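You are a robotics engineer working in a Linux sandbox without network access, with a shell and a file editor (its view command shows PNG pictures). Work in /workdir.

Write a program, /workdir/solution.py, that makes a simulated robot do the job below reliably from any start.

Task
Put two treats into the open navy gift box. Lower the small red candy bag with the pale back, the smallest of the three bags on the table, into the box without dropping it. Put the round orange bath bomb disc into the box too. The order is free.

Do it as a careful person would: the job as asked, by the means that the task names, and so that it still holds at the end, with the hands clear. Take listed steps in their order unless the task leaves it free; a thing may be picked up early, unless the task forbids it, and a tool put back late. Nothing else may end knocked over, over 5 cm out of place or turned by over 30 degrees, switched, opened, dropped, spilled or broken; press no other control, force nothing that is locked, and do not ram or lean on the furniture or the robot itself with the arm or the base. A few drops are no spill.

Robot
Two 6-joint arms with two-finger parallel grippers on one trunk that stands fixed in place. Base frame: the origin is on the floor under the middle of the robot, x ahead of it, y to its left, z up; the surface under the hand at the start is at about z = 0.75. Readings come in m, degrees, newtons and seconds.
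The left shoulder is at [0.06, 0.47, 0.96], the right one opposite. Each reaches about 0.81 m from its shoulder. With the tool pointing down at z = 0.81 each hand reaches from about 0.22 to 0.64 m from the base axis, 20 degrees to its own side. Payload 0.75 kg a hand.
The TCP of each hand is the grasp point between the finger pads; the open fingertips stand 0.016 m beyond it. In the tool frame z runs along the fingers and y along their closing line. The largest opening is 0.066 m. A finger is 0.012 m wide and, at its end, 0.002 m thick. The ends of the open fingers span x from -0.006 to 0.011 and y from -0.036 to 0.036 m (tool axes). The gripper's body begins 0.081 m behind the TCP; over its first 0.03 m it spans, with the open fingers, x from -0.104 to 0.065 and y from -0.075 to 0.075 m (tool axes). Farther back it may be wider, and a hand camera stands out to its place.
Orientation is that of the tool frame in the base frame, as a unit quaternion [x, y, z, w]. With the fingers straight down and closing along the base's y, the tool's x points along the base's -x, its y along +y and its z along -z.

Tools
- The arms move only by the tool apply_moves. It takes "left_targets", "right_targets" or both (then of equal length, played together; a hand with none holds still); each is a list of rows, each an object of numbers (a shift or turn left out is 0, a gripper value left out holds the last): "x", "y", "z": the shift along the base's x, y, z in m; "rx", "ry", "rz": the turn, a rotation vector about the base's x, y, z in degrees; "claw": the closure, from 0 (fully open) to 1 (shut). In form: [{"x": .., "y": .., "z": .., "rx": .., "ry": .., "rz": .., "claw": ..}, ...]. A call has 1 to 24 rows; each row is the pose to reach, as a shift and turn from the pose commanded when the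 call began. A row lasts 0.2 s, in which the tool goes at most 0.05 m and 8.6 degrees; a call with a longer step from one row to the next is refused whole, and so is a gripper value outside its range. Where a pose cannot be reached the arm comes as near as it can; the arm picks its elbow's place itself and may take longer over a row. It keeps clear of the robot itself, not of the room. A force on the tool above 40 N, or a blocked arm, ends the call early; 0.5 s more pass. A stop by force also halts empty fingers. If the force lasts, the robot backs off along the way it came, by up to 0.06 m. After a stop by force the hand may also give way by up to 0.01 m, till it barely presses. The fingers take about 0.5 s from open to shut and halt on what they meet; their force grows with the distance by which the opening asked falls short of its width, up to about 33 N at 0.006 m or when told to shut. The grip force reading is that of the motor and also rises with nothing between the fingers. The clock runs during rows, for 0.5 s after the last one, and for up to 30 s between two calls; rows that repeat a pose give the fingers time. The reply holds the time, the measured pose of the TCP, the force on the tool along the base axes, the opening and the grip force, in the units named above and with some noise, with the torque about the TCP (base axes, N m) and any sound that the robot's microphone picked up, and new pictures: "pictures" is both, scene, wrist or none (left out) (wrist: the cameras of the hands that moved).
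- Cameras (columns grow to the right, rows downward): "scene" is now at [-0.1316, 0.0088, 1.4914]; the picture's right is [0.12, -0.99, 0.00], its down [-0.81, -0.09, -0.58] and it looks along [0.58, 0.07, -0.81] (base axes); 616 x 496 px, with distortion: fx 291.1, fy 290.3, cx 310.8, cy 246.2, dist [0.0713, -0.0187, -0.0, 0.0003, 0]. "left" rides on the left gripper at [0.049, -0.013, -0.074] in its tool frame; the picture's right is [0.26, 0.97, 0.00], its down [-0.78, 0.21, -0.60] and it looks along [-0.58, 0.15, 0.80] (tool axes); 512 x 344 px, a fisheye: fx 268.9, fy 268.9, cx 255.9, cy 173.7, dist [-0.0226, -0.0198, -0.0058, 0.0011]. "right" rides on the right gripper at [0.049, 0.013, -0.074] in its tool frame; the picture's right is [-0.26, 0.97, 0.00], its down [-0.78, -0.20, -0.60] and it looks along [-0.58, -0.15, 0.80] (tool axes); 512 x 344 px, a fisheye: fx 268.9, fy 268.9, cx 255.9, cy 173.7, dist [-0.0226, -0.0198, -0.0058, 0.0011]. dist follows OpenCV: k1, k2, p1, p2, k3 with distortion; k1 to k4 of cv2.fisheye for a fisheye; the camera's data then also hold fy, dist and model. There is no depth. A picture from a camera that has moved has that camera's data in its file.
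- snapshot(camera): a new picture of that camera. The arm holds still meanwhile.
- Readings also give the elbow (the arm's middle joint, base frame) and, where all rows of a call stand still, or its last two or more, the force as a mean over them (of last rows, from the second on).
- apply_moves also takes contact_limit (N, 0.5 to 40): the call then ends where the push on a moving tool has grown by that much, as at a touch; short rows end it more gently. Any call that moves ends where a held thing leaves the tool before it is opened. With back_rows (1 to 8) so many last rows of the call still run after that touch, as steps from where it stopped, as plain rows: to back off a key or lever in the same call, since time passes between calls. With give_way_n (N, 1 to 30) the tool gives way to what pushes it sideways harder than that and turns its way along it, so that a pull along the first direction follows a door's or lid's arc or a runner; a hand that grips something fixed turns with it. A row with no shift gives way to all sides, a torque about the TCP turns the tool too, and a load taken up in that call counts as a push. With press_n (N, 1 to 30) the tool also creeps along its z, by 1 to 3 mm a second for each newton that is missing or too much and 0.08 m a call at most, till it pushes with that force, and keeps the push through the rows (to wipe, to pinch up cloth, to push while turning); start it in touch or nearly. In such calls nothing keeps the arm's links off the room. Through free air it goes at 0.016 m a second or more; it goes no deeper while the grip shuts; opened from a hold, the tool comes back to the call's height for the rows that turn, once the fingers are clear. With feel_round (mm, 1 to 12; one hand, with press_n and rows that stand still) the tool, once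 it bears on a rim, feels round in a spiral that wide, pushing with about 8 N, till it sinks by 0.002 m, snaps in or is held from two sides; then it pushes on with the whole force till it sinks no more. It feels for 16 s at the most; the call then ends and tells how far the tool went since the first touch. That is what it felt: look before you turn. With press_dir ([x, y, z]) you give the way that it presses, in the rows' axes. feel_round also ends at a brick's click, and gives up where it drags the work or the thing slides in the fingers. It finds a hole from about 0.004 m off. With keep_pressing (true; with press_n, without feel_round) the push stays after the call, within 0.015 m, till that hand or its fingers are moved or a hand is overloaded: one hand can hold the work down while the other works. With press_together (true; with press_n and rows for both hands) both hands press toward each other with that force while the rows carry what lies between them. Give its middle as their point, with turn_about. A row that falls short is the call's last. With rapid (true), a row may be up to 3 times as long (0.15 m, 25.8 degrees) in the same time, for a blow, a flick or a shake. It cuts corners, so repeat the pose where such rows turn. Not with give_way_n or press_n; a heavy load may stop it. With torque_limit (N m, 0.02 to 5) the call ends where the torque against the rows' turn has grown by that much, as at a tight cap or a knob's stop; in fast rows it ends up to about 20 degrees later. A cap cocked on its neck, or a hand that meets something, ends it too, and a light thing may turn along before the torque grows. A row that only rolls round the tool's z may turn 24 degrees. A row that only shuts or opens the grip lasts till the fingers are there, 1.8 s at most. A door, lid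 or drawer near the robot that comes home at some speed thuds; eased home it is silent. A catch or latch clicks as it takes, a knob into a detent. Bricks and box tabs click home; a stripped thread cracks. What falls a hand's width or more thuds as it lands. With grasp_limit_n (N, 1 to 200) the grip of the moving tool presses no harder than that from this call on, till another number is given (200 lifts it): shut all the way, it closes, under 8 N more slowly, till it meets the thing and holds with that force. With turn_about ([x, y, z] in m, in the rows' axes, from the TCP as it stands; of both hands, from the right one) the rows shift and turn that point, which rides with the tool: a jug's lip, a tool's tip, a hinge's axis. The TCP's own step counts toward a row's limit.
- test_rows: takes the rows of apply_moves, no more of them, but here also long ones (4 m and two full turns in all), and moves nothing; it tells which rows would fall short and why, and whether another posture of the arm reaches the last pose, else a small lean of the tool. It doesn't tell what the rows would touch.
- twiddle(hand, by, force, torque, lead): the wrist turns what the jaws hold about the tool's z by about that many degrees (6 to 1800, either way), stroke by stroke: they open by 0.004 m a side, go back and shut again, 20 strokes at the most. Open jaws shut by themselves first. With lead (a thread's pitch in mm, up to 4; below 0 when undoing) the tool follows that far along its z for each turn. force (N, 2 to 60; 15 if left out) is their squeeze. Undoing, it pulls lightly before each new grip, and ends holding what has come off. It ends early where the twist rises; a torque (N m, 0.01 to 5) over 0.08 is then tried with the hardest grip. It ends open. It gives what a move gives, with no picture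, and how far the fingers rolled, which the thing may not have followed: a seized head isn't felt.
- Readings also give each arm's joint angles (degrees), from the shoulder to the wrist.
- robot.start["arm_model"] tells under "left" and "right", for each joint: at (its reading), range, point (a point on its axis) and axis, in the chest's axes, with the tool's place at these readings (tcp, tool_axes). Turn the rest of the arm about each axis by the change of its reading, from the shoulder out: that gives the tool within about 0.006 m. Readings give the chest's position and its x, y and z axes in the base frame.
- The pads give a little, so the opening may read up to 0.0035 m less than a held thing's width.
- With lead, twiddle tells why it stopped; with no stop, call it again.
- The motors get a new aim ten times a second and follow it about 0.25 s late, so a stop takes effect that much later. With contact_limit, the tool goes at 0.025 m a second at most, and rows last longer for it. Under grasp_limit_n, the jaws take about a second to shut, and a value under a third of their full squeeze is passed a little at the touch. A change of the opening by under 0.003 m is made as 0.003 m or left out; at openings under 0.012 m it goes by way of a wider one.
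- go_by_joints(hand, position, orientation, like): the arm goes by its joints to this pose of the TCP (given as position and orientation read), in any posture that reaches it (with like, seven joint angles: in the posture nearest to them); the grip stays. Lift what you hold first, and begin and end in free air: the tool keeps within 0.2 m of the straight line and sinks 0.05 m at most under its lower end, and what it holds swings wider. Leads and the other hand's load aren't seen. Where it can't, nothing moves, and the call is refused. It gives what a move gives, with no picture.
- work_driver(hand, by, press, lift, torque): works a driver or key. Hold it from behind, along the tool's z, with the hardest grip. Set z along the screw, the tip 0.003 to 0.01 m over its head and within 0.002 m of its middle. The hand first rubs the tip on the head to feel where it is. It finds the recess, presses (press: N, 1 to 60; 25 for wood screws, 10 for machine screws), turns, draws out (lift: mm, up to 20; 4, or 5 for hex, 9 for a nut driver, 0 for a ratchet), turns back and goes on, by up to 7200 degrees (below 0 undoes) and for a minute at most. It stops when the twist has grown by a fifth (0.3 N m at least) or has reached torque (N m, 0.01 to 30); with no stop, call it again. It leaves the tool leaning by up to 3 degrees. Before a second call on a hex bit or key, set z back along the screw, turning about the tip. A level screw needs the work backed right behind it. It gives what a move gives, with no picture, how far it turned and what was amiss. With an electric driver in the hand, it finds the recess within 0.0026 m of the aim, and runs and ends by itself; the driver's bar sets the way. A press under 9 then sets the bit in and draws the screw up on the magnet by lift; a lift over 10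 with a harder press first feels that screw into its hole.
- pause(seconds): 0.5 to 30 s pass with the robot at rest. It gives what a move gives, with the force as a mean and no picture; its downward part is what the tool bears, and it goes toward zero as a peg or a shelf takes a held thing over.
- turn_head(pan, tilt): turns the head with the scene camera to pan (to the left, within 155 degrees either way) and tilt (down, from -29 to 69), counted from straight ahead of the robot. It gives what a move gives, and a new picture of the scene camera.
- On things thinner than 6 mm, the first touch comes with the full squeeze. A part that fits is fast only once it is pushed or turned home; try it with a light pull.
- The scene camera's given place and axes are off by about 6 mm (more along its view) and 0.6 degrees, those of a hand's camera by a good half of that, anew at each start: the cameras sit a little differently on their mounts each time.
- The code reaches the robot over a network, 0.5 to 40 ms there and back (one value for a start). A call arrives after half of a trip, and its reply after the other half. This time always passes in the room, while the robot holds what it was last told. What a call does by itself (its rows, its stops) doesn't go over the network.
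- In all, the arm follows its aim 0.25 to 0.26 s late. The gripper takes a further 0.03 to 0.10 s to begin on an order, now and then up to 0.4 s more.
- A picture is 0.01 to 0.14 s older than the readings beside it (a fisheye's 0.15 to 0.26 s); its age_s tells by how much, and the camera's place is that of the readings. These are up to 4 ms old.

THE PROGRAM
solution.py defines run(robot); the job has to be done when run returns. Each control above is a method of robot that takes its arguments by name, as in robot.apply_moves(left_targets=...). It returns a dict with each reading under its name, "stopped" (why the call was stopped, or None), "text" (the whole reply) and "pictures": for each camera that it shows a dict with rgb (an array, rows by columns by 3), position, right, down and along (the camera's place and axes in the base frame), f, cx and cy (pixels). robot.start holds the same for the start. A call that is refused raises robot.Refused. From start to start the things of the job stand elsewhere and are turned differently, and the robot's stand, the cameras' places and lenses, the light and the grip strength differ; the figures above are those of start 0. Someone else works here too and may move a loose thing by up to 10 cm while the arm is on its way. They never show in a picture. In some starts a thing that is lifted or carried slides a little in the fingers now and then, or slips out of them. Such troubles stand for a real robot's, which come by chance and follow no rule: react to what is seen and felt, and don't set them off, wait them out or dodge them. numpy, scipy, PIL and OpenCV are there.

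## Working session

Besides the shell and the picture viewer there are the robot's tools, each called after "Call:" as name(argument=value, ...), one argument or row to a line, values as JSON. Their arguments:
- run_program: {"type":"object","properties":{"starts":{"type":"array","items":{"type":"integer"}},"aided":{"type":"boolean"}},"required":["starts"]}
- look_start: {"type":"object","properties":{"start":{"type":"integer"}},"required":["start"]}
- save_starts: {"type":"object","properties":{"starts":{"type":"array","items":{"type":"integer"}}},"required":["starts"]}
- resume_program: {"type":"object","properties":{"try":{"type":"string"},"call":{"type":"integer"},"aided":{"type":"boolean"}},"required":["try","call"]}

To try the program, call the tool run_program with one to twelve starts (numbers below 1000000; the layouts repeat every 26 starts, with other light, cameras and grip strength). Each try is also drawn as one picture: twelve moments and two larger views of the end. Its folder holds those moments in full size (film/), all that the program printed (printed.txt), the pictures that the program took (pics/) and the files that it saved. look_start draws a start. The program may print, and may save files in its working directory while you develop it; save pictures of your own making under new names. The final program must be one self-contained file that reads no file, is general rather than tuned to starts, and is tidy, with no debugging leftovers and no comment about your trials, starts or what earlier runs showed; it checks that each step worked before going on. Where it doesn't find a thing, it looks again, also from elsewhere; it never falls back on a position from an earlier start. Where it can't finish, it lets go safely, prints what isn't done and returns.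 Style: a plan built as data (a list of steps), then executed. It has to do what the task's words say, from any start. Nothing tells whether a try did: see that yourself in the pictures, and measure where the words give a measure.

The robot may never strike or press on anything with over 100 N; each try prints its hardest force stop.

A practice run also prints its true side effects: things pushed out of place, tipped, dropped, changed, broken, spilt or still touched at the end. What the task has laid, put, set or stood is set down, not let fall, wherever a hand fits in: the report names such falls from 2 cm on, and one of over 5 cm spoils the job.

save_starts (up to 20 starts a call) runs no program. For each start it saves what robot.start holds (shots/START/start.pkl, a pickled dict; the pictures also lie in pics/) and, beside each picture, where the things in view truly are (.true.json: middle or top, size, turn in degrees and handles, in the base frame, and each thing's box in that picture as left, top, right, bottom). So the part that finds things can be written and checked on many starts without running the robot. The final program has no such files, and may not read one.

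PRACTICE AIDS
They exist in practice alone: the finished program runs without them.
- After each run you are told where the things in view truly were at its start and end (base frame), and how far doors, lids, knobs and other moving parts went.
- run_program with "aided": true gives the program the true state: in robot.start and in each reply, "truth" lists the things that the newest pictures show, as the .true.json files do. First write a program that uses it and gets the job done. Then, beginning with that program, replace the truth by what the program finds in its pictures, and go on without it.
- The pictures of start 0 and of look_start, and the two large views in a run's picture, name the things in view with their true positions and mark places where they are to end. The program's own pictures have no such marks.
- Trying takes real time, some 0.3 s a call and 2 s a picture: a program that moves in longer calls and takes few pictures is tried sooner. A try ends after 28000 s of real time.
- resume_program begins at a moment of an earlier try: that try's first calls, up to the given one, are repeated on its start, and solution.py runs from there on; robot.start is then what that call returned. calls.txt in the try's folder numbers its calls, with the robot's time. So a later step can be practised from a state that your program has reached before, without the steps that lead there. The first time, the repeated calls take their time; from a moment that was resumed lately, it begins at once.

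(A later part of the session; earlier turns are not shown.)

```bash
cd /workdir; grep -v -E "candidates|advance" runs/014_start18/trace.txt | cut -c1-170 | awk 'NR<=12 || NR>28' | head -75; echo; cat runs/014_start22/trace.txt | grep -v advance | cut -c1-170
```

```text
 13.1 #5 survey gift  at 578 35 816 err -10 1 0 yaw 0 tilt 0/0 | candy at 543 285 835 err -25 -9 0 yaw 1 tilt 0/0 | bath  at 404 -132 772 err -7 2 -1 yaw 6 tilt 0/0
 13.1 #5 best_route bath  left direct True cost 39 lean 35 tip 0 open 0.066 g 8 way left 39
 38.1 #8 adjust bath  c 0.70 d 9 -3 0 at 413 -135 772 err 2 -1 -1 yaw 4 tilt 0/0 warm 0.60
 39.4 #10 adjust bath  c 0.74 d 2 -3 1 at 416 -139 773 err 5 -5 0 yaw 3 tilt 0/0 warm 0.74
 40.3 #12 adjust bath  c 0.76 d -5 -1 5 at 411 -139 778 err 0 -5 5 yaw 3 tilt 0/0 warm 0.75
 41.2 #14 adjust bath  c 0.74 d -2 4 -2 at 409 -135 776 err -2 -1 3 yaw 4 tilt 0/0 warm 0.71
 42.1 #16 adjust bath  c 0.71 d 7 1 5 at 416 -134 781 err 5 0 8 yaw 5 tilt 0/0 warm 0.73
 43.0 #17 TROUBLE the bath bomb disc does not keep still
 44.5 #18 recover empty
 53.2 #21 survey gift  at 578 35 816 err -10 1 0 yaw 0 tilt 0/0 | candy at 543 285 835 err -25 -9 0 yaw 1 tilt 0/0 | bath  at 404 -132 772 err -7 2 -1 yaw 4 tilt 0/0
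 53.2 #21 best_route bath  left direct True cost 44 lean 40 tip 0 open 0.066 g 8 way left 44
 76.4 #24 adjust bath  c 0.72 d 12 0 -1 at 416 -132 772 err 5 2 -1 yaw 4 tilt 0/0 warm 0.80
129.4 #53 best_route bath  left direct True cost 41 lean 35 tip 0 open 0.066 g 7 way left 41
152.9 #56 adjust bath  c 0.72 d 10 -4 -1 at 414 -136 772 err 3 -2 -1 yaw 3 tilt 0/0 warm 0.69
154.2 #58 adjust bath  c 0.75 d 2 -3 1 at 415 -139 773 err 4 -5 0 yaw 4 tilt 0/0 warm 0.64
154.2 #58 approach l 407 -101 821 F -15 22 3 w 0.0659
159.3 #62 grip l 410 -128 791 F -16 25 3 w 0.0151 | held at 413 -140 773 err 2 -6 -1 yaw 4 tilt 0/1 foot 0.75
160.6 #63 lift l 412 -116 813 F 18 -26 -9 w 0.0151 | held at 415 -128 794 err 2 -6 -1 yaw 4 tilt 1/1 foot 0.771
160.6 #63 renew_way cost 31 1 -3 -22 / 32 21 14 / 7 -1
166.9 #68 adjust bath  c 0.35 d -2 4 5 at 600 122 993 err 2 0 6 yaw 5 tilt 12/12 warm 0.63
166.9 #68 adjust gift  c 0.64 d 17 -14 -1 at 595 21 815 err 7 -13 -1 yaw 3 tilt 0/0
166.9 #68 renew_way cost 77 1 -4 -14 / 26 22 28 / 6 0
170.1 #71 adjust bath  c 0.34 d 0 1 1 at 564 40 924 err 0 -4 6 yaw 3 tilt 13/13 warm 0.87
170.1 #71 adjust gift  c 0.23 d -5 1 0 at 590 22 816 err 2 -12 0 yaw 3 tilt 0/0
170.1 #71 line_up l 560 46 937 F -26 20 -5 w 0.0151 | held at 564 40 924 err 0 -4 6 yaw 3 tilt 13/13 foot 0.89
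178.3 #79 lower_into_box l 560 47 823 F -23 18 7 w 0.0151 | held at 563 42 809 err 1 -3 5 yaw 4 tilt 14/14 foot 0.775
186.4 #89 disc_in_box 0.0225 1.22 at 561 40 772 err -1 -11 -5 yaw 4 tilt 0/0
194.5 #92 survey gift  at 578 35 816 err -9 1 0 yaw 0 tilt 0/0 | bath  at 550 54 772 err -12 3 -5 yaw 2 tilt 0/0 | candy at 543 285 835 err -25 -9 0 yaw 1 tilt 0/0
194.5 #92 best_route candy left direct True cost 21 lean -55 tip 0 open 0.066 g 22 way left 21
203.5 #95 adjust candy c 0.17 d 8 -2 -2 at 551 283 833 err -17 -11 -2 yaw 2 tilt 0/0 warm 0.52
203.5 #95 TROUBLE the candy bag is not where it was seen
205.2 #96 recover empty
217.9 #102 survey gift  at 578 35 816 err -9 1 0 yaw 0 tilt 0/0 | bath  at 550 54 772 err -12 3 -5 yaw 2 tilt 0/0 | candy at 546 287 835 err -22 -7 0 yaw 1 tilt 0/0
217.9 #102 best_route candy left direct True cost 21 lean -55 tip 0 open 0.066 g 22 way left 21
226.4 #105 adjust candy c 0.17 d 10 -3 -3 at 556 284 832 err -12 -10 -3 yaw 2 tilt 0/0 warm 0.51
226.4 #105 TROUBLE the candy bag is not where it was seen
228.1 #106 recover empty
276.9 #128 survey gift  at 578 35 816 err -9 1 0 yaw 0 tilt 0/0 | bath  at 550 54 772 err -12 3 -5 yaw 2 tilt 0/0 | candy at 512 294 835 err -56 0 0 yaw 5 tilt 0/0
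276.9 #128 best_route candy left direct True cost 19 lean -50 tip 0 open 0.066 g 20 way left 19
286.7 #131 adjust candy c 0.25 d 23 -10 -4 at 535 285 831 err -33 -9 -4 yaw 10 tilt 0/0 warm 0.52
288.2 #133 adjust candy c 0.20 d 14 3 2 at 549 288 833 err -19 -6 -2 yaw 10 tilt 0/0 warm 0.33
288.2 #133 TROUBLE the candy bag is not where it was seen
289.9 #134 recover empty
338.5 #156 survey gift  at 578 35 816 err -9 1 0 yaw 0 tilt 0/0 | bath  at 550 54 772 err -12 3 -5 yaw 2 tilt 0/0 | candy at 340 -603 835 err -228 -897 0 yaw 17 tilt 0/0
338.5 #156 best_route candy right direct False cost 40 lean 0.0 tip 0 open 0.066 g 0 way left 18
353.4 #159 adjust candy c 0.20 d -3 -1 -1 at 337 -604 834 err -231 -898 -1 yaw 23 tilt 0/0 warm 0.61
353.4 #159 TROUBLE the candy bag is not where it was seen
355.1 #160 recover empty
405.5 #182 survey gift  at 578 35 816 err -9 1 0 yaw 0 tilt 0/0 | bath  at 550 54 772 err -12 3 -5 yaw 2 tilt 0/0 | candy at 608 290 835 err 40 -4 0 yaw 2 tilt 0/0
405.5 #182 best_route candy left direct False cost 57 lean 15.0 tip -24 open 0.050 g 17 way left 18
422.0 #186 adjust candy c 0.51 d -32 -12 -4 at 576 278 831 err 8 -16 -4 yaw 2 tilt 0/0 warm 0.24
423.3 #188 adjust candy c 0.45 d -8 2 -6 at 568 280 825 err 0 -14 -10 yaw 2 tilt 0/0 warm 0.24
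424.1 #190 adjust candy c 0.56 d -8 8 -5 at 560 288 820 err -8 -6 -15 yaw 3 tilt 0/0 warm 0.26
425.0 #192 adjust candy c 0.50 d 0 4 -1 at 560 292 819 err -8 -2 -16 yaw 4 tilt 0/0 warm 0.32
425.0 #192 approach l 541 264 930 F 20 -15 0 w 0.0493
429.1 #196 grip l 558 290 877 F 1 -1 4 w 0.0148 | held at 562 307 837 err -4 -12 5 yaw -3 tilt 24/24 foot 0.746
430.4 #197 lift l 554 279 904 F -1 1 -12 w 0.0146 | held at 557 297 864 err -4 -10 7 yaw -2 tilt 24/20 foot 0.77
448.9 #204 lower_onto_table l 382 0 893 F 8 -17 21 w 0.0146 | held at 382 -3 849 err -1 1 11 yaw 0 tilt 2/6 foot 0.748
465.6 #213 survey gift  at 578 35 816 err -9 1 0 yaw 0 tilt 0/0 | bath  at 550 54 772 err -12 3 -5 yaw 2 tilt 0/0 | candy at 359 -4 835 err -18 2 0 yaw 2 tilt 0/0
465.6 #213 best_route candy left direct True cost 18 lean 65 tip 0 open 0.066 g 13 way left 18
475.0 #216 adjust candy c 0.48 d 19 16 -8 at 378 12 827 err 1 18 -8 yaw 5 tilt 0/0 warm 0.73
476.3 #218 adjust candy c 0.51 d 3 -15 -6 at 380 -3 821 err 3 3 -14 yaw 4 tilt 0/0 warm 0.87
477.3 #220 adjust candy c 0.53 d -7 -9 2 at 373 -12 823 err -4 -6 -12 yaw 5 tilt 0/0 warm 0.88
478.2 #222 adjust candy c 0.54 d -4 -1 -1 at 369 -13 822 err -8 -7 -13 yaw 5 tilt 0/0 warm 0.89
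478.2 #222 approach l 375 50 898 F 13 -8 -7 w 0.0655
482.6 #226 grip l 370 -5 878 F -6 8 4 w 0.0134 | held at 370 -13 835 err -2 -3 0 yaw 2 tilt 1/0 foot 0.75
483.8 #227 lift l 368 12 895 F 11 -12 -10 w 0.0133 | held at 368 5 852 err -3 -2 1 yaw 1 tilt 1/1 foot 0.766
483.8 #227 renew_way cost 14 0 -5 -1 / 1 -38 0 / 2 0
489.5 #230 adjust candy c 0.24 d -17 5 -7 at 588 51 1012 err -19 1 1 yaw 1 tilt 8/6 warm 0.03
489.5 #230 renew_way cost 17 0 -6 -1 / 1 -39 0 / 5 0
491.8 #232 adjust candy c 0.23 d 1 -1 0 at 601 46 995 err -15 1 -2 yaw 1 tilt 11/11 warm 0.03
491.8 #232 line_up l 606 53 1045 F 6 -2 4 w 0.0132 | held at 601 46 995 err -15 1 -2 yaw 1 tilt 11/11 foot 0.903
500.3 #240 lower_into_box l 619 43 889 F -13 6 2 w 0.0132 | held at 609 40 839 err -15 1 -2 yaw 2 tilt 6/5 foot 0.753
515.6 #252 bag_in_box True 0.54
515.6 #252 survey gift  at 578 35 816 err -9 1 0 yaw 0 tilt 0/0 | bath  at 550 54 772 err -12 3 -5 yaw 2 tilt 0/0 | candy at 578 35 835 err -53 -3 -4 yaw 1 tilt 0/0

 11.8 #4 candidates gift  0.0 1.25 459 73 ; 0.67 495 83
 11.8 #4 candidates candy 0.135 1.27 363 283 ; 0.79 352 260
 11.8 #4 candidates bath  0.0225 0.98 375 -27 ; 0.98 375 -27
 11.8 #4 candidates bath  0.008 0.89 389 -28 ; 0.74 378 -28
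 11.8 #4 survey gift  at 459 73 816 err -5 10 0 yaw 1 tilt 0/0 | candy at 363 283 835 err -4 5 0 yaw 4 tilt 0/0 | bath  at 375 -27 772 err 0 8 -1 yaw 1 tilt 0/0
 11.8 #4 best_route bath  left direct True cost 33 lean -10 tip -24 open 0.038 g 31 way left 33
 32.1 #8 adjust bath  c 0.73 d 4 -5 -4 at 379 -32 769 err 4 3 -4 yaw 1 tilt 0/0 warm 0.64
 33.3 #10 adjust bath  c 0.67 d 0 -2 2 at 379 -34 771 err 4 1 -2 yaw 1 tilt 0/0 warm 0.73
 33.3 #10 approach l 355 -38 824 F -12 26 2 w 0.0381
 37.6 #14 grip l 370 -32 784 F 3 -9 1 w 0.0152 | held at 376 -34 771 err 5 0 -4 yaw 1 tilt 24/23 foot 0.75
 39.1 #15 lift l 362 -38 817 F -2 7 -8 w 0.0152 | held at 367 -40 804 err 6 0 -4 yaw 1 tilt 23/22 foot 0.783
 39.1 #15 renew_way cost 7 -4 -12 10 / 17 -36 1 / 0 0
 46.3 #19 box_has_moved at 461 136 816 err -5 9 0 yaw 2 tilt 0/0
 46.3 #19 renew_way cost 8 -37 -7 10 / -6 -33 0 / 0 0
 50.1 #23 adjust bath  c 0.38 d -1 2 8 at 512 128 996 err 0 0 -5 yaw 2 tilt 36/38 warm 0.88
 50.1 #23 adjust gift  c 0.75 d 2 -6 -1 at 463 130 814 err -3 3 -2 yaw 2 tilt 0/0
 50.1 #23 renew_way cost 9 -50 -12 12 / -10 -35 0 / 0 0
 53.6 #26 adjust bath  c 0.37 d 0 0 0 at 503 127 930 err 2 0 1 yaw 1 tilt 18/18 warm 0.81
 53.6 #26 adjust gift  c 0.06 d 0 -1 0 at 463 129 816 err -3 2 0 yaw 2 tilt 0/0
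 53.6 #26 line_up l 503 131 936 F 14 -12 2 w 0.0152 | held at 503 127 930 err 2 0 1 yaw 1 tilt 18/18 foot 0.904
 61.8 #34 lower_into_box l 502 130 786 F -13 13 7 w 0.0152 | held at 502 126 779 err 1 -2 0 yaw -1 tilt 17/18 foot 0.754
 71.4 #44 disc_in_box 0.0225 1.41 at 515 128 772 err 7 5 -5 yaw 1 tilt 0/0
 78.5 #47 candidates candy 0.135 1.26 363 283 ; 0.75 352 260
 78.5 #47 survey gift  at 461 136 816 err -5 9 0 yaw 2 tilt 0/0 | bath  at 513 134 772 err 5 11 -5 yaw 1 tilt 0/0 | candy at 363 283 835 err -4 5 0 yaw 4 tilt 0/0
 78.5 #47 best_route candy left direct True cost 5 lean 5 tip 0 open 0.066 g 5 way left 5
 88.3 #50 adjust candy c 0.49 d 12 12 -11 at 375 295 824 err 8 17 -11 yaw 0 tilt 0/0 warm 0.67
 89.6 #52 adjust candy c 0.41 d -1 -4 2 at 374 291 827 err 7 13 -8 yaw 0 tilt 0/0 warm 0.56
 89.6 #52 approach l 372 301 942 F 4 -2 7 w 0.066
 94.7 #56 grip l 374 294 884 F 3 -1 4 w 0.0155 | held at 375 292 835 err 2 11 0 yaw -2 tilt 0/2 foot 0.749
 96.0 #57 lift l 376 293 921 F -2 0 -12 w 0.0149 | held at 377 291 872 err 2 11 0 yaw -3 tilt 0/2 foot 0.786
 96.0 #57 renew_way cost 5 0 0 0 / 0 28 0 / 0 0
101.8 #60 adjust candy c 0.41 d -9 -6 2 at 425 126 1018 err -4 4 2 yaw 1 tilt 1/2 warm 0.96
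101.8 #60 renew_way cost 5 0 0 0 / 0 28 0 / 0 0
104.0 #62 adjust candy c 0.42 d 1 1 5 at 433 131 990 err -4 4 7 yaw 1 tilt 2/0 warm 0.95
104.0 #62 line_up l 442 139 1032 F 22 -19 7 w 0.0149 | held at 433 131 990 err -4 4 7 yaw 1 tilt 2/0 foot 0.897
112.1 #70 lower_into_box l 446 137 888 F 11 -7 22 w 0.0155 | held at 440 129 846 err -3 3 7 yaw 1 tilt 2/1 foot 0.753
127.7 #82 bag_in_box True 0.76
127.7 #82 survey gift  at 461 136 816 err -5 9 0 yaw 2 tilt 0/0 | bath  at 513 134 772 err 5 11 -5 yaw 1 tilt 0/0 | candy at 461 136 835 err 16 10 -4 yaw 1 tilt 0/0
```

```bash
cd /workdir && ls dev dev/src runs && cat dev/build.sh && wc -l dev/src/* && cat dev/src/a_base.py
```

```text
dev:
build.sh
common.py
explore_base.py
fingers.py
fric.py
g0.png
g1.png
g2.png
g_bag.png
g_box.png
g_disc.png
geo.py
kinerr.py
motion0.py
plan0.py
src
t_box.py
t_hand.py
t_held.py
t_maps.py
t_plan.py
t_scene.py
test1.py
tr.sh

dev/src:
a_base.py
b_vision.py
c_plan.py
d_arms.py
e_job.py
z_spy.py

runs:
003_start0
004_start0
005_start1
005_start10
005_start13
005_start14
005_start17
005_start2
005_start22
005_start23
005_start24
005_start4
005_start8
005_start9
006_start17
006_start2
007_start17
007_start2
008_start2
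009_start2
009_start5
010_start0
010_start10
010_start13
010_start17
010_start18
010_start22
010_start23
010_start9
014_start18
014_start22
#!/bin/bash
cd /workdir/dev/src; cat a_base.py b_vision.py c_plan.py d_arms.py e_job.py > /workdir/solution.py
[ "$1" = spy ] && cat z_spy.py >> /workdir/solution.py
cd /workdir && python3 -c "import solution" && wc -l solution.py
  261 dev/src/a_base.py
  276 dev/src/b_vision.py
  258 dev/src/c_plan.py
  125 dev/src/d_arms.py
  347 dev/src/e_job.py
   61 dev/src/z_spy.py
 1328 total
"""Put the bath bomb disc and the small red candy bag into the open navy gift box.

Poses are 4 x 4 matrices in the base frame, lengths are in m and angles in degrees.
Most functions take whole batches of poses, so that a search can try many at once.
"""
import copy
from collections import Counter
from dataclasses import dataclass
from itertools import chain

import cv2
import numpy as np
from scipy.spatial.transform import Rotation

TABLE = 0.75
BOX_HALF = np.array([0.0865, 0.0785])
BOX_HEIGHT = 0.131
BOX_WALL = 0.004


class Trouble(Exception):
    """A step did not work out."""


# ---------------------------------------------------------------- geometry

def shift(x=0.0, y=0.0, z=0.0):
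    step = np.stack(np.broadcast_arrays(x, y, z), -1)
    pose = np.tile(np.eye(4), step.shape[:-1] + (1, 1))
    pose[..., :3, 3] = step
    return pose


def turn(x=0.0, y=0.0, z=0.0):
    """The turn by a rotation vector."""
    vector = np.stack(np.broadcast_arrays(x, y, z), -1)
    pose = np.tile(np.eye(4), vector.shape[:-1] + (1, 1))
    matrices = Rotation.from_rotvec(vector.reshape(-1, 3), degrees=True).as_matrix()
    pose[..., :3, :3] = matrices.reshape(vector.shape + (3,))
    return pose


def place(pose):
    return pose[..., :3, 3]


def moved(pose, step):
    return shift(*np.moveaxis(np.asarray(step, float), -1, 0)) @ pose


def carry(pose, points):
    """Points given in the pose's own frame, in the frame around it."""
    return points @ np.swapaxes(pose[..., :3, :3], -1, -2) + pose[..., None, :3, 3]


def inverse(pose):
    return np.linalg.inv(pose)


def distance(start, end):
    return np.linalg.norm(place(end) - place(start), axis=-1)


def turn_between(start, end):
    return Rotation.from_matrix(end[:3, :3] @ start[:3, :3].T).as_rotvec(degrees=True)


def between(start, end, share):
    """The poses that lie these shares of the straight way from start to end."""
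    share = np.asarray(share, float)[..., None]
    poses = turn(*np.moveaxis(share * turn_between(start, end), -1, 0)) @ start
    poses[..., :3, 3] = place(start) + share * (place(end) - place(start))
    return poses


def heading(pose):
    return np.degrees(np.arctan2(pose[..., 1, 0], pose[..., 0, 0]))


def slope(pose):
    """How far the pose's z axis leans from the vertical, up or down."""
    return np.degrees(np.arccos(np.clip(np.abs(pose[..., 2, 2]), 0, 1)))


def excess(value):
    return np.maximum(value, 0)


def search(cost, low, high, seeds=1500, size=40, rounds=40, start=None):
    """Differential evolution; cost takes one array for each unknown. Gives the best and its cost."""
    rng = np.random.default_rng(0)
    low, high = np.array(low, float), np.array(high, float)
    crowd = rng.uniform(low, high, (seeds, len(low)))
    if start is not None:
        crowd = np.vstack([np.clip(start, low, high), crowd])
    costs = np.concatenate([cost(*part.T) for part in np.array_split(crowd, 1 + len(crowd) // 200)])
    for _ in range(rounds):
        order = np.argsort(costs)[:size]
        crowd, costs = crowd[order], costs[order]
        leader, one, other = (crowd[rng.integers(n, size=size)] for n in (size // 5, size, size))
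        trial = crowd + rng.uniform(0.3, 0.9, (size, 1)) * (leader - crowd + one - other)
        trial = np.clip(np.where(rng.random(trial.shape) < 0.9, trial, crowd), low, high)
        trial_costs = cost(*trial.T)
        better = trial_costs < costs
        crowd[better], costs[better] = trial[better], trial_costs[better]
    return crowd[costs.argmin()], costs.min()


# ---------------------------------------------------------------- the things

def corners(half_x, half_y, *heights):
    return np.array([[i * half_x, j * half_y, z] for z in heights
                     for i, j in ((-1, -1), (1, -1), (1, 1), (-1, 1))])


def skin(rings, step=0.011):
    """Points along the edges of a body given by four-cornered rings."""
    def line(a, b):
        return np.linspace(a, b, 1 + int(np.ceil(np.linalg.norm(b - a) / step)), endpoint=False)
    rings = np.array(rings, float).reshape(-1, 4, 3)
    edges = [(a, b) for ring in rings for a, b in zip(ring, np.roll(ring, 1, 0))]
    edges += zip(rings[:-1].reshape(-1, 3), rings[1:].reshape(-1, 3))
    points = np.vstack([line(a, b) for a, b in edges])
    return points[np.sort(np.unique(np.round(points / (0.6 * step)), axis=0, return_index=True)[1])]


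def wheel(count):
    """The two rims of the disc, whose axis is y."""
    angles = np.linspace(0, 2 * np.pi, count, endpoint=False)
    return np.array([[0.025 * np.sin(a), y, 0.025 * np.cos(a)] for a in angles for y in (-0.008, 0.008)])


@dataclass(frozen=True, eq=False)
class Shape:
    """A thing as it rests on the table. The origin is where it is gripped, y is the closing line."""
    name: str
    outline: np.ndarray         # corners of the hull that a camera sees
    body: np.ndarray            # points that must keep clear of other things
    height: float               # of the origin over what the thing rests on
    thickness: float = 0.0      # between the fingers
    depth: float = 0.0          # of the origin beyond the TCP when it is held
    most_lean: float = 0.0      # of the tool about the closing line
    most_tilt: float = 0.0      # of the thing as it is let go in the box
    sway: float = 0.0           # how loosely its place in the fingers is known


BOX = Shape("gift box", corners(*BOX_HALF, 0, BOX_HEIGHT), skin(corners(*BOX_HALF, 0, BOX_HEIGHT)), 0.0)
MOUTH = Shape("mouth of the box", corners(*BOX_HALF - BOX_WALL, BOX_HEIGHT), BOX.body, 0.0)
DISC = Shape("bath bomb disc", 0.98 * np.maximum(wheel(20), [-1, -1, -0.023]), wheel(12), 0.0225,
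             thickness=0.016, depth=0.021, most_lean=45, most_tilt=50)
FLAT_DISC = Shape("bath bomb disc", wheel(20)[:, [0, 2, 1]], wheel(12)[:, [0, 2, 1]], 0.008,
                  thickness=0.05, depth=0.012, most_lean=40, most_tilt=70)
BAG = Shape("candy bag",
            np.vstack([corners(0.061, 0.002, 0.032), corners(0.058, 0.002, -0.137), corners(0.04, 0.018, -0.1, -0.03)]),
            skin(np.vstack([corners(0.065, 0.02, -0.135, -0.05), corners(0.065, 0.004, 0.035)]), 0.016), 0.135,
            thickness=0.012, depth=0.010, most_lean=65, most_tilt=6, sway=0.006)


@dataclass
class Thing:
    shape: Shape
    pose: np.ndarray

    def hull(self):
        return carry(self.pose, self.shape.outline)


def resting(shape, x, y, yaw):
    return shift(x, y, TABLE + shape.height) @ turn(z=yaw)


# ---------------------------------------------------------------- the arms

SIDE = {"left": 1, "right": -1}
UPPER_ARM, FOREARM, WRIST_TO_TCP = 0.3059, 0.3, 0.1997
CRANK = 11.31
LONGEST_REACH = 0.594
JOINT_LOW = np.array([-120, -85, 15, -150, 18, -160])
JOINT_HIGH = np.array([120, 65, 160, 150, 118, 160])
WIDEST = 0.066
DOWN = turn(y=180)


def shoulder(hand):
    return np.array([0.06, 0.47 * SIDE[hand], 0.96])


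def wrist(hand, tool):
    """From the shoulder to the wrist's centre."""
    return place(tool) - WRIST_TO_TCP * tool[..., :3, 2] - shoulder(hand)


def bearing(hand, point):
    away = point - shoulder(hand)
    return np.degrees(np.arctan2(away[..., 1], away[..., 0]))


def tool_at(hand, angles):
    swing, lift, bend, roll, pitch, spin = np.moveaxis(angles, -1, 0)
    return (shift(*shoulder(hand)) @ turn(z=swing) @ turn(y=lift + CRANK - 90) @ shift(UPPER_ARM)
            @ turn(y=bend - CRANK) @ shift(FOREARM) @ turn(x=roll) @ turn(y=pitch) @ turn(x=spin)
            @ shift(WRIST_TO_TCP) @ turn(y=90))


def joints_at(hand, tool):
    arm = wrist(hand, tool)
    reach = np.linalg.norm(arm, axis=-1)
    bend = np.arccos(np.clip((reach ** 2 - UPPER_ARM ** 2 - FOREARM ** 2) / (2 * UPPER_ARM * FOREARM), -1, 1))
    rise = np.arcsin(arm[..., 2] / reach) + np.arctan2(FOREARM * np.sin(bend), UPPER_ARM + FOREARM * np.cos(bend))
    swing, rise, bend = np.degrees([np.arctan2(arm[..., 1], arm[..., 0]), rise, bend])
    m = turn(y=rise - bend) @ turn(z=-swing) @ tool @ turn(y=-90)
    roll, pitch, spin = np.degrees([np.arctan2(m[..., 1, 0], -m[..., 2, 0]), np.arccos(np.clip(m[..., 0, 0], -1, 1)),
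                                    np.arctan2(m[..., 0, 1], m[..., 0, 2])])
    return np.stack([swing, 90 - CRANK - rise, bend + CRANK, roll, pitch, spin], -1)


def within_reach(hand, tool):
    """The pose, drawn level towards the shoulder as far as the arm's length asks."""
    arm = wrist(hand, tool)
    level = np.linalg.norm(arm[..., :2], axis=-1)
    too_far = excess(1 - np.sqrt(excess(LONGEST_REACH ** 2 - arm[..., 2] ** 2)) / level)
    return moved(tool, -too_far[..., None] * arm * [1, 1, 0])


def finger_rings(side, opening):
    """Sections of one finger from its tip back to the rail, in the tool frame."""
    sections = [(0.016, -0.004, 0.009, 0.0, 0.002), (-0.033, -0.017, 0.022, 0.003, 0.021),
                (-0.055, -0.024, 0.031, 0.004, 0.025), (-0.08, -0.018, 0.025, 0.005, 0.026)]
    return np.array([[[x, side * (opening / 2 + y), z] for x, y in ((a, c), (b, c), (b, d), (a, d))]
                     for z, a, b, c, d in sections])


def gripper_parts(hand, opening):
    """Fingers, rail, camera housings, motor and wrist, each as rings in the tool frame."""
    def across(section, *ys):
        return [[[x, y, z] for x, z in section] for y in ys]

    def rail(y, a, b):
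        return [[a, y, -0.081], [b, y, -0.081], [b, y, -0.105], [a, y, -0.105]]
    return [finger_rings(-1, opening), finger_rings(1, opening),
            [rail(-0.075, -0.016, 0.024), rail(0, -0.034, 0.041), rail(0.075, -0.016, 0.024)],
            across([(-0.102, -0.097), (-0.06, -0.114), (-0.07, -0.14), (-0.112, -0.122)], -0.022, 0.022),
            across([(-0.06, -0.114), (-0.03, -0.1), (-0.03, -0.12), (-0.06, -0.125)], -0.015, 0.015),
            across([(0.03, -0.082), (0.056, -0.069), (0.066, -0.081), (0.056, -0.092)],
                   -0.004 * SIDE[hand], -0.024 * SIDE[hand]),
            corners(0.03, 0.025, -0.11, -0.22)]


def gripper_points(hand, opening):
    return np.vstack([skin(part) for part in gripper_parts(hand, opening)])


def widened(rings, margin):
    rings = np.array(rings, float).reshape(-1, 4, 3)
    return rings + margin * np.sign(rings - rings.mean(1, keepdims=True))


def limb(start, end, half):
    """A bar between two joints, as two rings."""
    axes = np.linalg.svd((end - start)[None])[2]
    return np.array([corners(half, half, 0)[:, :2] @ axes[1:] + point for point in (start, end)])
```

```bash
cd /workdir && cat dev/src/b_vision.py
```

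```text
# ---------------------------------------------------------------- seeing

COMPASS = np.array([[np.cos(a), np.sin(a)] for a in np.linspace(0, 2 * np.pi, 48, endpoint=False)]).T
BAG_SEAM = np.linspace([-0.05, 0, 0.028], [0.05, 0, 0.028], 12)
GRID = 0.008
GRID_X, GRID_Y = np.arange(0.16, 0.85, GRID), np.arange(-0.7, 0.7, GRID)
CELLS = np.stack(np.meshgrid(GRID_X, GRID_Y, [TABLE], indexing="ij"), -1)[:, :, 0]


def ramp(value, zero, one):
    return np.clip((value - zero) / (one - zero), 0, 1)


def blur(image, sigma):
    return cv2.GaussianBlur(image, (0, 0), sigma)


def sample(image, pixels):
    pixels = pixels.astype("f4")
    return cv2.remap(image, pixels[..., 0], pixels[..., 1], cv2.INTER_LINEAR)


def fill(image, pixels, value):
    cv2.fillConvexPoly(image, cv2.convexHull(np.round(np.clip(pixels, -9999, 9999)).astype("i4")), value)


def cell_of(points):
    return tuple(np.clip(np.round((points[..., axis] - lines[0]) / GRID).astype(int), 0, len(lines) - 1)
                 for axis, lines in enumerate((GRID_X, GRID_Y)))


def camera_axes(picture):
    return np.array([picture["right"], picture["down"], picture["along"]], float).T


def lens(picture, rays):
    """Where rays, given in the base frame's axes, meet the picture."""
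    x, y, z = np.moveaxis(rays @ camera_axes(picture), -1, 0)
    k, off_axis = picture["dist"], np.hypot(x, y) + 1e-9
    if picture["model"] == "fisheye":
        angle = np.arctan2(off_axis, z)
        radius = angle * np.polyval([k[3], k[2], k[1], k[0], 1], angle ** 2)
    else:
        radius = np.minimum(off_axis / np.maximum(z, 1e-3), 1.7)
        radius = radius * np.polyval([k[4], k[1], k[0], 1], radius ** 2)
    return np.stack([picture["cx"] + picture["f"] * radius * x / off_axis,
                     picture["cy"] + picture["fy"] * radius * y / off_axis], -1)


def colour_maps(rgb):
    """How much each pixel looks like the yellow table, and like each of the things, from 0 to 1.

    Colours count by how they differ from what the table shows at the same brightness in this picture."""
    red, green, blue = np.moveaxis(blur(rgb.astype("f4"), 0.6), -1, 0)
    yellow = (blue < 0.35 * green + 1.5 * excess(green - 190)) & (0.68 * red < green) & (green < 1.15 * red) & (green > 50)
    bands = [yellow & (np.abs(green - middle) < 6) for middle in range(54, 256, 10)]
    tones = [[np.median(channel[band]) for channel in (red, green, blue)] for band in bands if band.sum() > 150]
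    tones = np.array(tones or [[180, 150, 15]])
    reds, greens, blues = np.vstack([[0, 0, 0], tones, tones[-1] + (256 - tones[-1, 1]) * np.array([1.2, 1, 1])]).T
    level = float(np.median(green[yellow])) if yellow.sum() > 1500 else 150.0
    warmth = (red - np.minimum(np.interp(green, greens, reds), 255)) / (red + 0.08 * level)
    pallor = (blue - np.interp(green, greens, blues)) / (green + 0.1 * level)
    warm = ramp(warmth, 0.05, 0.22) * ramp(red, 0.2 * level, 0.35 * level)
    dark = ramp(green, 0.6 * level, 0.3 * level) * (1 - warm) * ramp(green - blue, 0.3 * level, 0.12 * level)
    table = ramp(pallor, 0.3, 0.08) * ramp(np.abs(warmth), 0.22, 0.06) * (1 - dark)
    solid = excess(1 - table - dark)
    orange = warm * ramp(warmth, 0.72, 0.6) * ramp((green - blue) / (red + 1), 0.05, 0.12)
    return {"table": table, "dark": dark, "solid": solid, "warm": warm, "orange": orange,
            MOUTH.name: ramp(np.log((red + green + blue) / level + 0.06), 0.2, -1.8),
            BOX.name: ramp(green - blue, 0.75 * level, 0.1 * level) * (1 - solid * ramp(red, 0.4 * level, 0.75 * level)),
            DISC.name: np.maximum(orange, 0.7 * solid * (1 - warm) * ramp(green, 0.6 * level, 0.9 * level)),
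            BAG.name: np.maximum(warm, 0.7 * solid + 0.3 * dark)}


class View:
    """A picture, straightened as if by a plain camera, with the robot masked out."""

    def __init__(self, picture, robot_parts, tool=None):
        self.eye, self.axes, self.tool = np.array(picture["position"], float), camera_axes(picture), tool
        self.focal, self.size = picture["f"], picture["rgb"].shape[1::-1]
        shown = np.ones(picture["rgb"].shape[:2], "u1")
        if picture["model"] == "fisheye":
            self.focal, self.size = 190, (540, 400)
            shown = cv2.circle(0 * shown, (round(picture["cx"]), round(picture["cy"])), 250, 1, -1)
        self.centre = (np.array(self.size) - 1) / 2
        across, below = np.meshgrid(*(np.arange(n) - c for n, c in zip(self.size, self.centre)))
        source = lens(picture, np.stack([across, below, np.full_like(across, self.focal)], -1) @ self.axes.T)
        for rings in robot_parts:
            for near, far in zip(rings, rings[1:]):
                steps = np.linspace(near, far, 6)
                for piece in zip(steps, steps[1:]):
                    fill(shown, lens(picture, np.vstack(piece) - self.eye), 0)
        self.shown = cv2.erode(sample(shown, source), np.ones((5, 5), "u1"), borderValue=0).astype("f4")
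        self.maps = {key: sample(image.astype("f4"), source) for key, image in colour_maps(picture["rgb"]).items()}
        self.edges = {}

    def project(self, points):
        rays = (points - self.eye) @ self.axes
        return self.centre + self.focal * rays[..., :2] / np.maximum(rays[..., 2:], 1e-3)

    def without(self, *bodies):
        """The same view with these bodies, each given by its corners, masked out too."""
        hidden = np.zeros_like(self.shown)
        for points in bodies:
            fill(hidden, self.project(points), 1)
        view = copy.copy(self)
        view.shown, view.edges = self.shown * (1 - cv2.dilate(hidden, np.ones((5, 5), "u1"))), {}
        return view

    def table_top(self):
        """The cells that show bare table, and those that lie within the table's edges."""
        bare = (sample(blur(self.maps["table"], 1), self.project(CELLS)) > 0.5).astype("u1")
        bare = cv2.morphologyEx(bare, cv2.MORPH_OPEN, np.ones((3, 3), "u1"))
        within = np.zeros_like(bare)
        if bare.any():
            fill(within, cv2.findNonZero(bare), 1)
        return bare, within

    def outline(self, shape, poses, count=72):
        """Evenly spread pixels on the outline at each pose, and the outward normals there."""
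        pixels = self.project(carry(poses, shape.outline))
        ring = np.take_along_axis(pixels, (pixels @ COMPASS).argmax(1)[..., None], 1)
        side = np.roll(ring, -1, 1) - ring
        length = np.linalg.norm(side, axis=-1, keepdims=True)
        ends = np.cumsum(length, 1)
        way = (np.arange(count)[:, None] + 0.5) / count * ends[:, -1:]
        index = (way > np.swapaxes(ends, 1, 2)).sum(-1, keepdims=True)
        ring, side, length, ends = (np.take_along_axis(a, index, 1) for a in (ring, side, length, ends))
        along = side / np.maximum(length, 1e-9)
        return ring + along * (way - ends + length), along[..., ::-1] * [1, -1]

    def edge_strength(self, key, pixels, normals, widths):
        if (key, widths) not in self.edges:
            slopes = -np.stack(np.gradient(self.maps[key])[::-1], -1) * self.shown[..., None]
            self.edges[key, widths] = np.mean([2.5 * np.hypot(w, 0.8) * blur(slopes, w) for w in widths], 0, "f4")
        return (sample(self.edges[key, widths], pixels) * normals).sum(-1)

    def contrast(self, shape, poses, widths):
        """How well the outline lies on edges of the thing's colour, seen with these amounts of blur."""
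        if shape is not BOX:
            return self.edge_strength(shape.name, *self.outline(shape, poses), widths).mean(-1)
        # The far side is left out, as dark things may stand behind it. What is dark looks a pixel too small.
        away = np.diff(self.project(place(poses).mean(0) + [[0, 0, BOX_HEIGHT], [0.01, 0, BOX_HEIGHT]]), axis=0)[0]
        total = 0
        for part, inset in ((BOX, 1.0), (MOUTH, 0.9)):
            pixels, normals = self.outline(part, poses)
            strength = self.edge_strength(part.name, pixels - inset * normals, normals, widths)
            total += (strength * ramp(normals @ away / np.linalg.norm(away), 0.8, 0.6)).mean(-1)
        return total

    def cover(self, key, shape, poses, shares=(0.2, 0.5, 0.8)):
        """The mean of a colour map on the outline, scaled about its middle by these shares."""
        pixels, _ = self.outline(shape, poses, 32)
        middle = pixels.mean(1, keepdims=True)
        pixels = np.concatenate([middle + share * (pixels - middle) for share in shares], 1)
        shown = sample(self.shown, pixels)
        return (sample(self.maps[key], pixels) * shown).sum(1) / (shown.sum(1) + 3)


def merit(view, shape, poses):
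    """How much the picture looks like the shape at these poses; about 1 for a clear sight."""
    def cover(key, *shares):
        return view.cover(key, shape, poses, shares)

    contrast = view.contrast(shape, poses, (0.8, 2.0))
    if shape is BOX:
        return 1.5 * contrast - excess(0.7 - cover("dark", 0.6, 0.85)) - 3 * cover("table", 0.88)
    if shape.name == BAG.name:
        seam = sample(view.maps["warm"], view.project(carry(poses, BAG_SEAM))).mean(-1)
        return contrast + 0.4 * (seam + cover("warm", 0.93) + cover("solid", 0.2, 0.5, 0.8) + cover("table", 1.2, 1.4) - 2)
    return contrast + 0.5 * np.sqrt(cover("orange", 0.2, 0.5, 0.8)) - cover("solid", 1.6, 2.1, 2.6) - cover("warm", 1.6, 2.1)


def fit_resting(view, shape, spot, reach, yaws=(30, 90, 150)):
    """The best fit of the shape resting near the spot, as (merit, thing)."""
    room = np.array([reach, reach, 40])
    fits = [search(lambda *pose: -merit(view, shape, resting(shape, *pose)), [*spot[:2], yaw] - room,
                   [*spot[:2], yaw] + room, seeds=int(max(300, 3e5 * reach ** 2)), size=20, rounds=30,
                   start=[*spot[:2], yaw]) for yaw in yaws]
    best, cost = min(fits, key=lambda fit: fit[1])
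    return -cost, Thing(shape, resting(shape, *best))


def candidates(view, shape, count=4):
    """Places on the table where the shape may rest, as (merit, thing). Those far from the robot count less."""
    size = float(np.ptp(shape.outline, axis=0).max())
    middles = view.project(CELLS + [0, 0, shape.height + shape.outline[:, 2].mean()])
    likely = (view.table_top()[1] > 0) & (sample(blur(view.maps[shape.name] * view.shown, 1.5), middles) > 0.2)
    likely &= np.hypot(CELLS[..., 0] - 0.06, np.abs(CELLS[..., 1]) - 0.47) < 0.76
    stride = 1 if size < 0.1 else 2
    cells, found = CELLS[::stride, ::stride][likely[::stride, ::stride]], []
    if not len(cells):
        return found
    remote = 1.5 * excess(np.hypot(*cells.T[:2]) - 0.7)
    promise = np.max([merit(view, shape, resting(shape, *cells.T[:2], yaw))
                      for yaw in np.arange(0, 180, 45 / stride ** 2)], 0) - remote
    while len(found) < count and promise.max() > -1:
        best = promise.argmax()
        fit, thing = fit_resting(view, shape, cells[best], 0.012 + 0.12 * size)
        found.append((fit - remote[best], thing))
        promise[np.linalg.norm(cells - cells[best], axis=-1) < 0.4 * size] = -1
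    return found


@dataclass
class Fit:
    pose: np.ndarray            # for a thing that stands upright, its lean being the hand's error
    leaning: np.ndarray         # as it shows in the picture
    contrast: float


def adjust(view, thing, pivot, spread, widths=((6.0, 12.0), (1.5, 4.0))):
    """The pose nearby that fits the picture best.

    The spread tells how far off it may be: along the thing's x, y and z, in yaw, and in lean about x and y at the pivot."""
    spread = np.array(spread, float)
    hinge = moved(thing.pose, pivot - place(thing.pose))

    def upright(x, y, z, yaw):
        return thing.pose @ shift(x, y, z) @ turn(z=yaw)

    def leaning(*change):
        return hinge @ turn(*change[4:]) @ inverse(hinge) @ upright(*change[:4])

    def cost(*change):
        return 0.01 * ((np.array(change).T / spread) ** 2).sum(-1) - view.contrast(thing.shape, leaning(*change), blurs)

    best, room = np.zeros(6), 3 * spread
    for blurs in widths:
        best, _ = search(cost, best - room, best + room, seeds=800, rounds=50, start=best)
        room = room / 2
    return Fit(upright(*best[:4]), leaning(*best), view.contrast(thing.shape, leaning(*best)[None], blurs)[0])


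class Scene:
    """What stands on the table: the box, the treats, and how high anything else may be."""

    def __init__(self, view, box, treats):
        self.box, self.treats = box, treats
        bare, within = view.table_top()
        self.clearing = GRID * cv2.distanceTransform(np.pad(bare[1:-1, 1:-1], 1), cv2.DIST_L2, 5)
        rest = view.without(*(treat.hull() for treat in treats.values()))
        taken = cv2.morphologyEx((1 - rest.maps["table"]) * rest.shown, cv2.MORPH_OPEN, np.ones((3, 3), "u1"))
        layers = [sample(taken, view.project(CELLS + [0, 0, z])) > 0.6 for z in np.arange(0.005, 0.2, 0.01)]
        self.heights = cv2.dilate((0.01 * np.cumprod(layers, 0).sum(0) * within).astype("f4"), np.ones((3, 3), "u1"))
        self.clear_round_box()

    def clear_round_box(self):
        self.heights[(np.abs(carry(inverse(self.box.pose), CELLS)[..., :2]) < BOX_HALF + 0.02).all(-1)] = 0

    def holds(self, thing):
        return bool((np.abs(place(inverse(self.box.pose) @ thing.pose)[:2]) < BOX_HALF).all())

    def move_box(self, pose):
        """Puts the box, with what is in it, at a new pose."""
        for treat in self.treats.values():
            if self.holds(treat):
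                treat.pose = pose @ inverse(self.box.pose) @ treat.pose
        self.box.pose = pose
        self.clear_round_box()

    def others(self, treat):
        return [other for other in self.treats.values() if other is not treat]

    def room(self, points):
        """How far each point is from the end of the bare table."""
        return self.clearing[cell_of(points)]

    def crowding(self, poses, points, but):
        """The cost of carrying these points through each candidate's poses."""
        rough = carry(poses, points[::3])
        sunk = (TABLE + self.heights[cell_of(rough)] - rough[..., 2]).max((1, 2))
        return 1000 * np.clip(sunk, 0, 0.05) + sum(crowding(gaps(thing, poses, points))
                                                   for thing in [self.box] + self.others(but))
```

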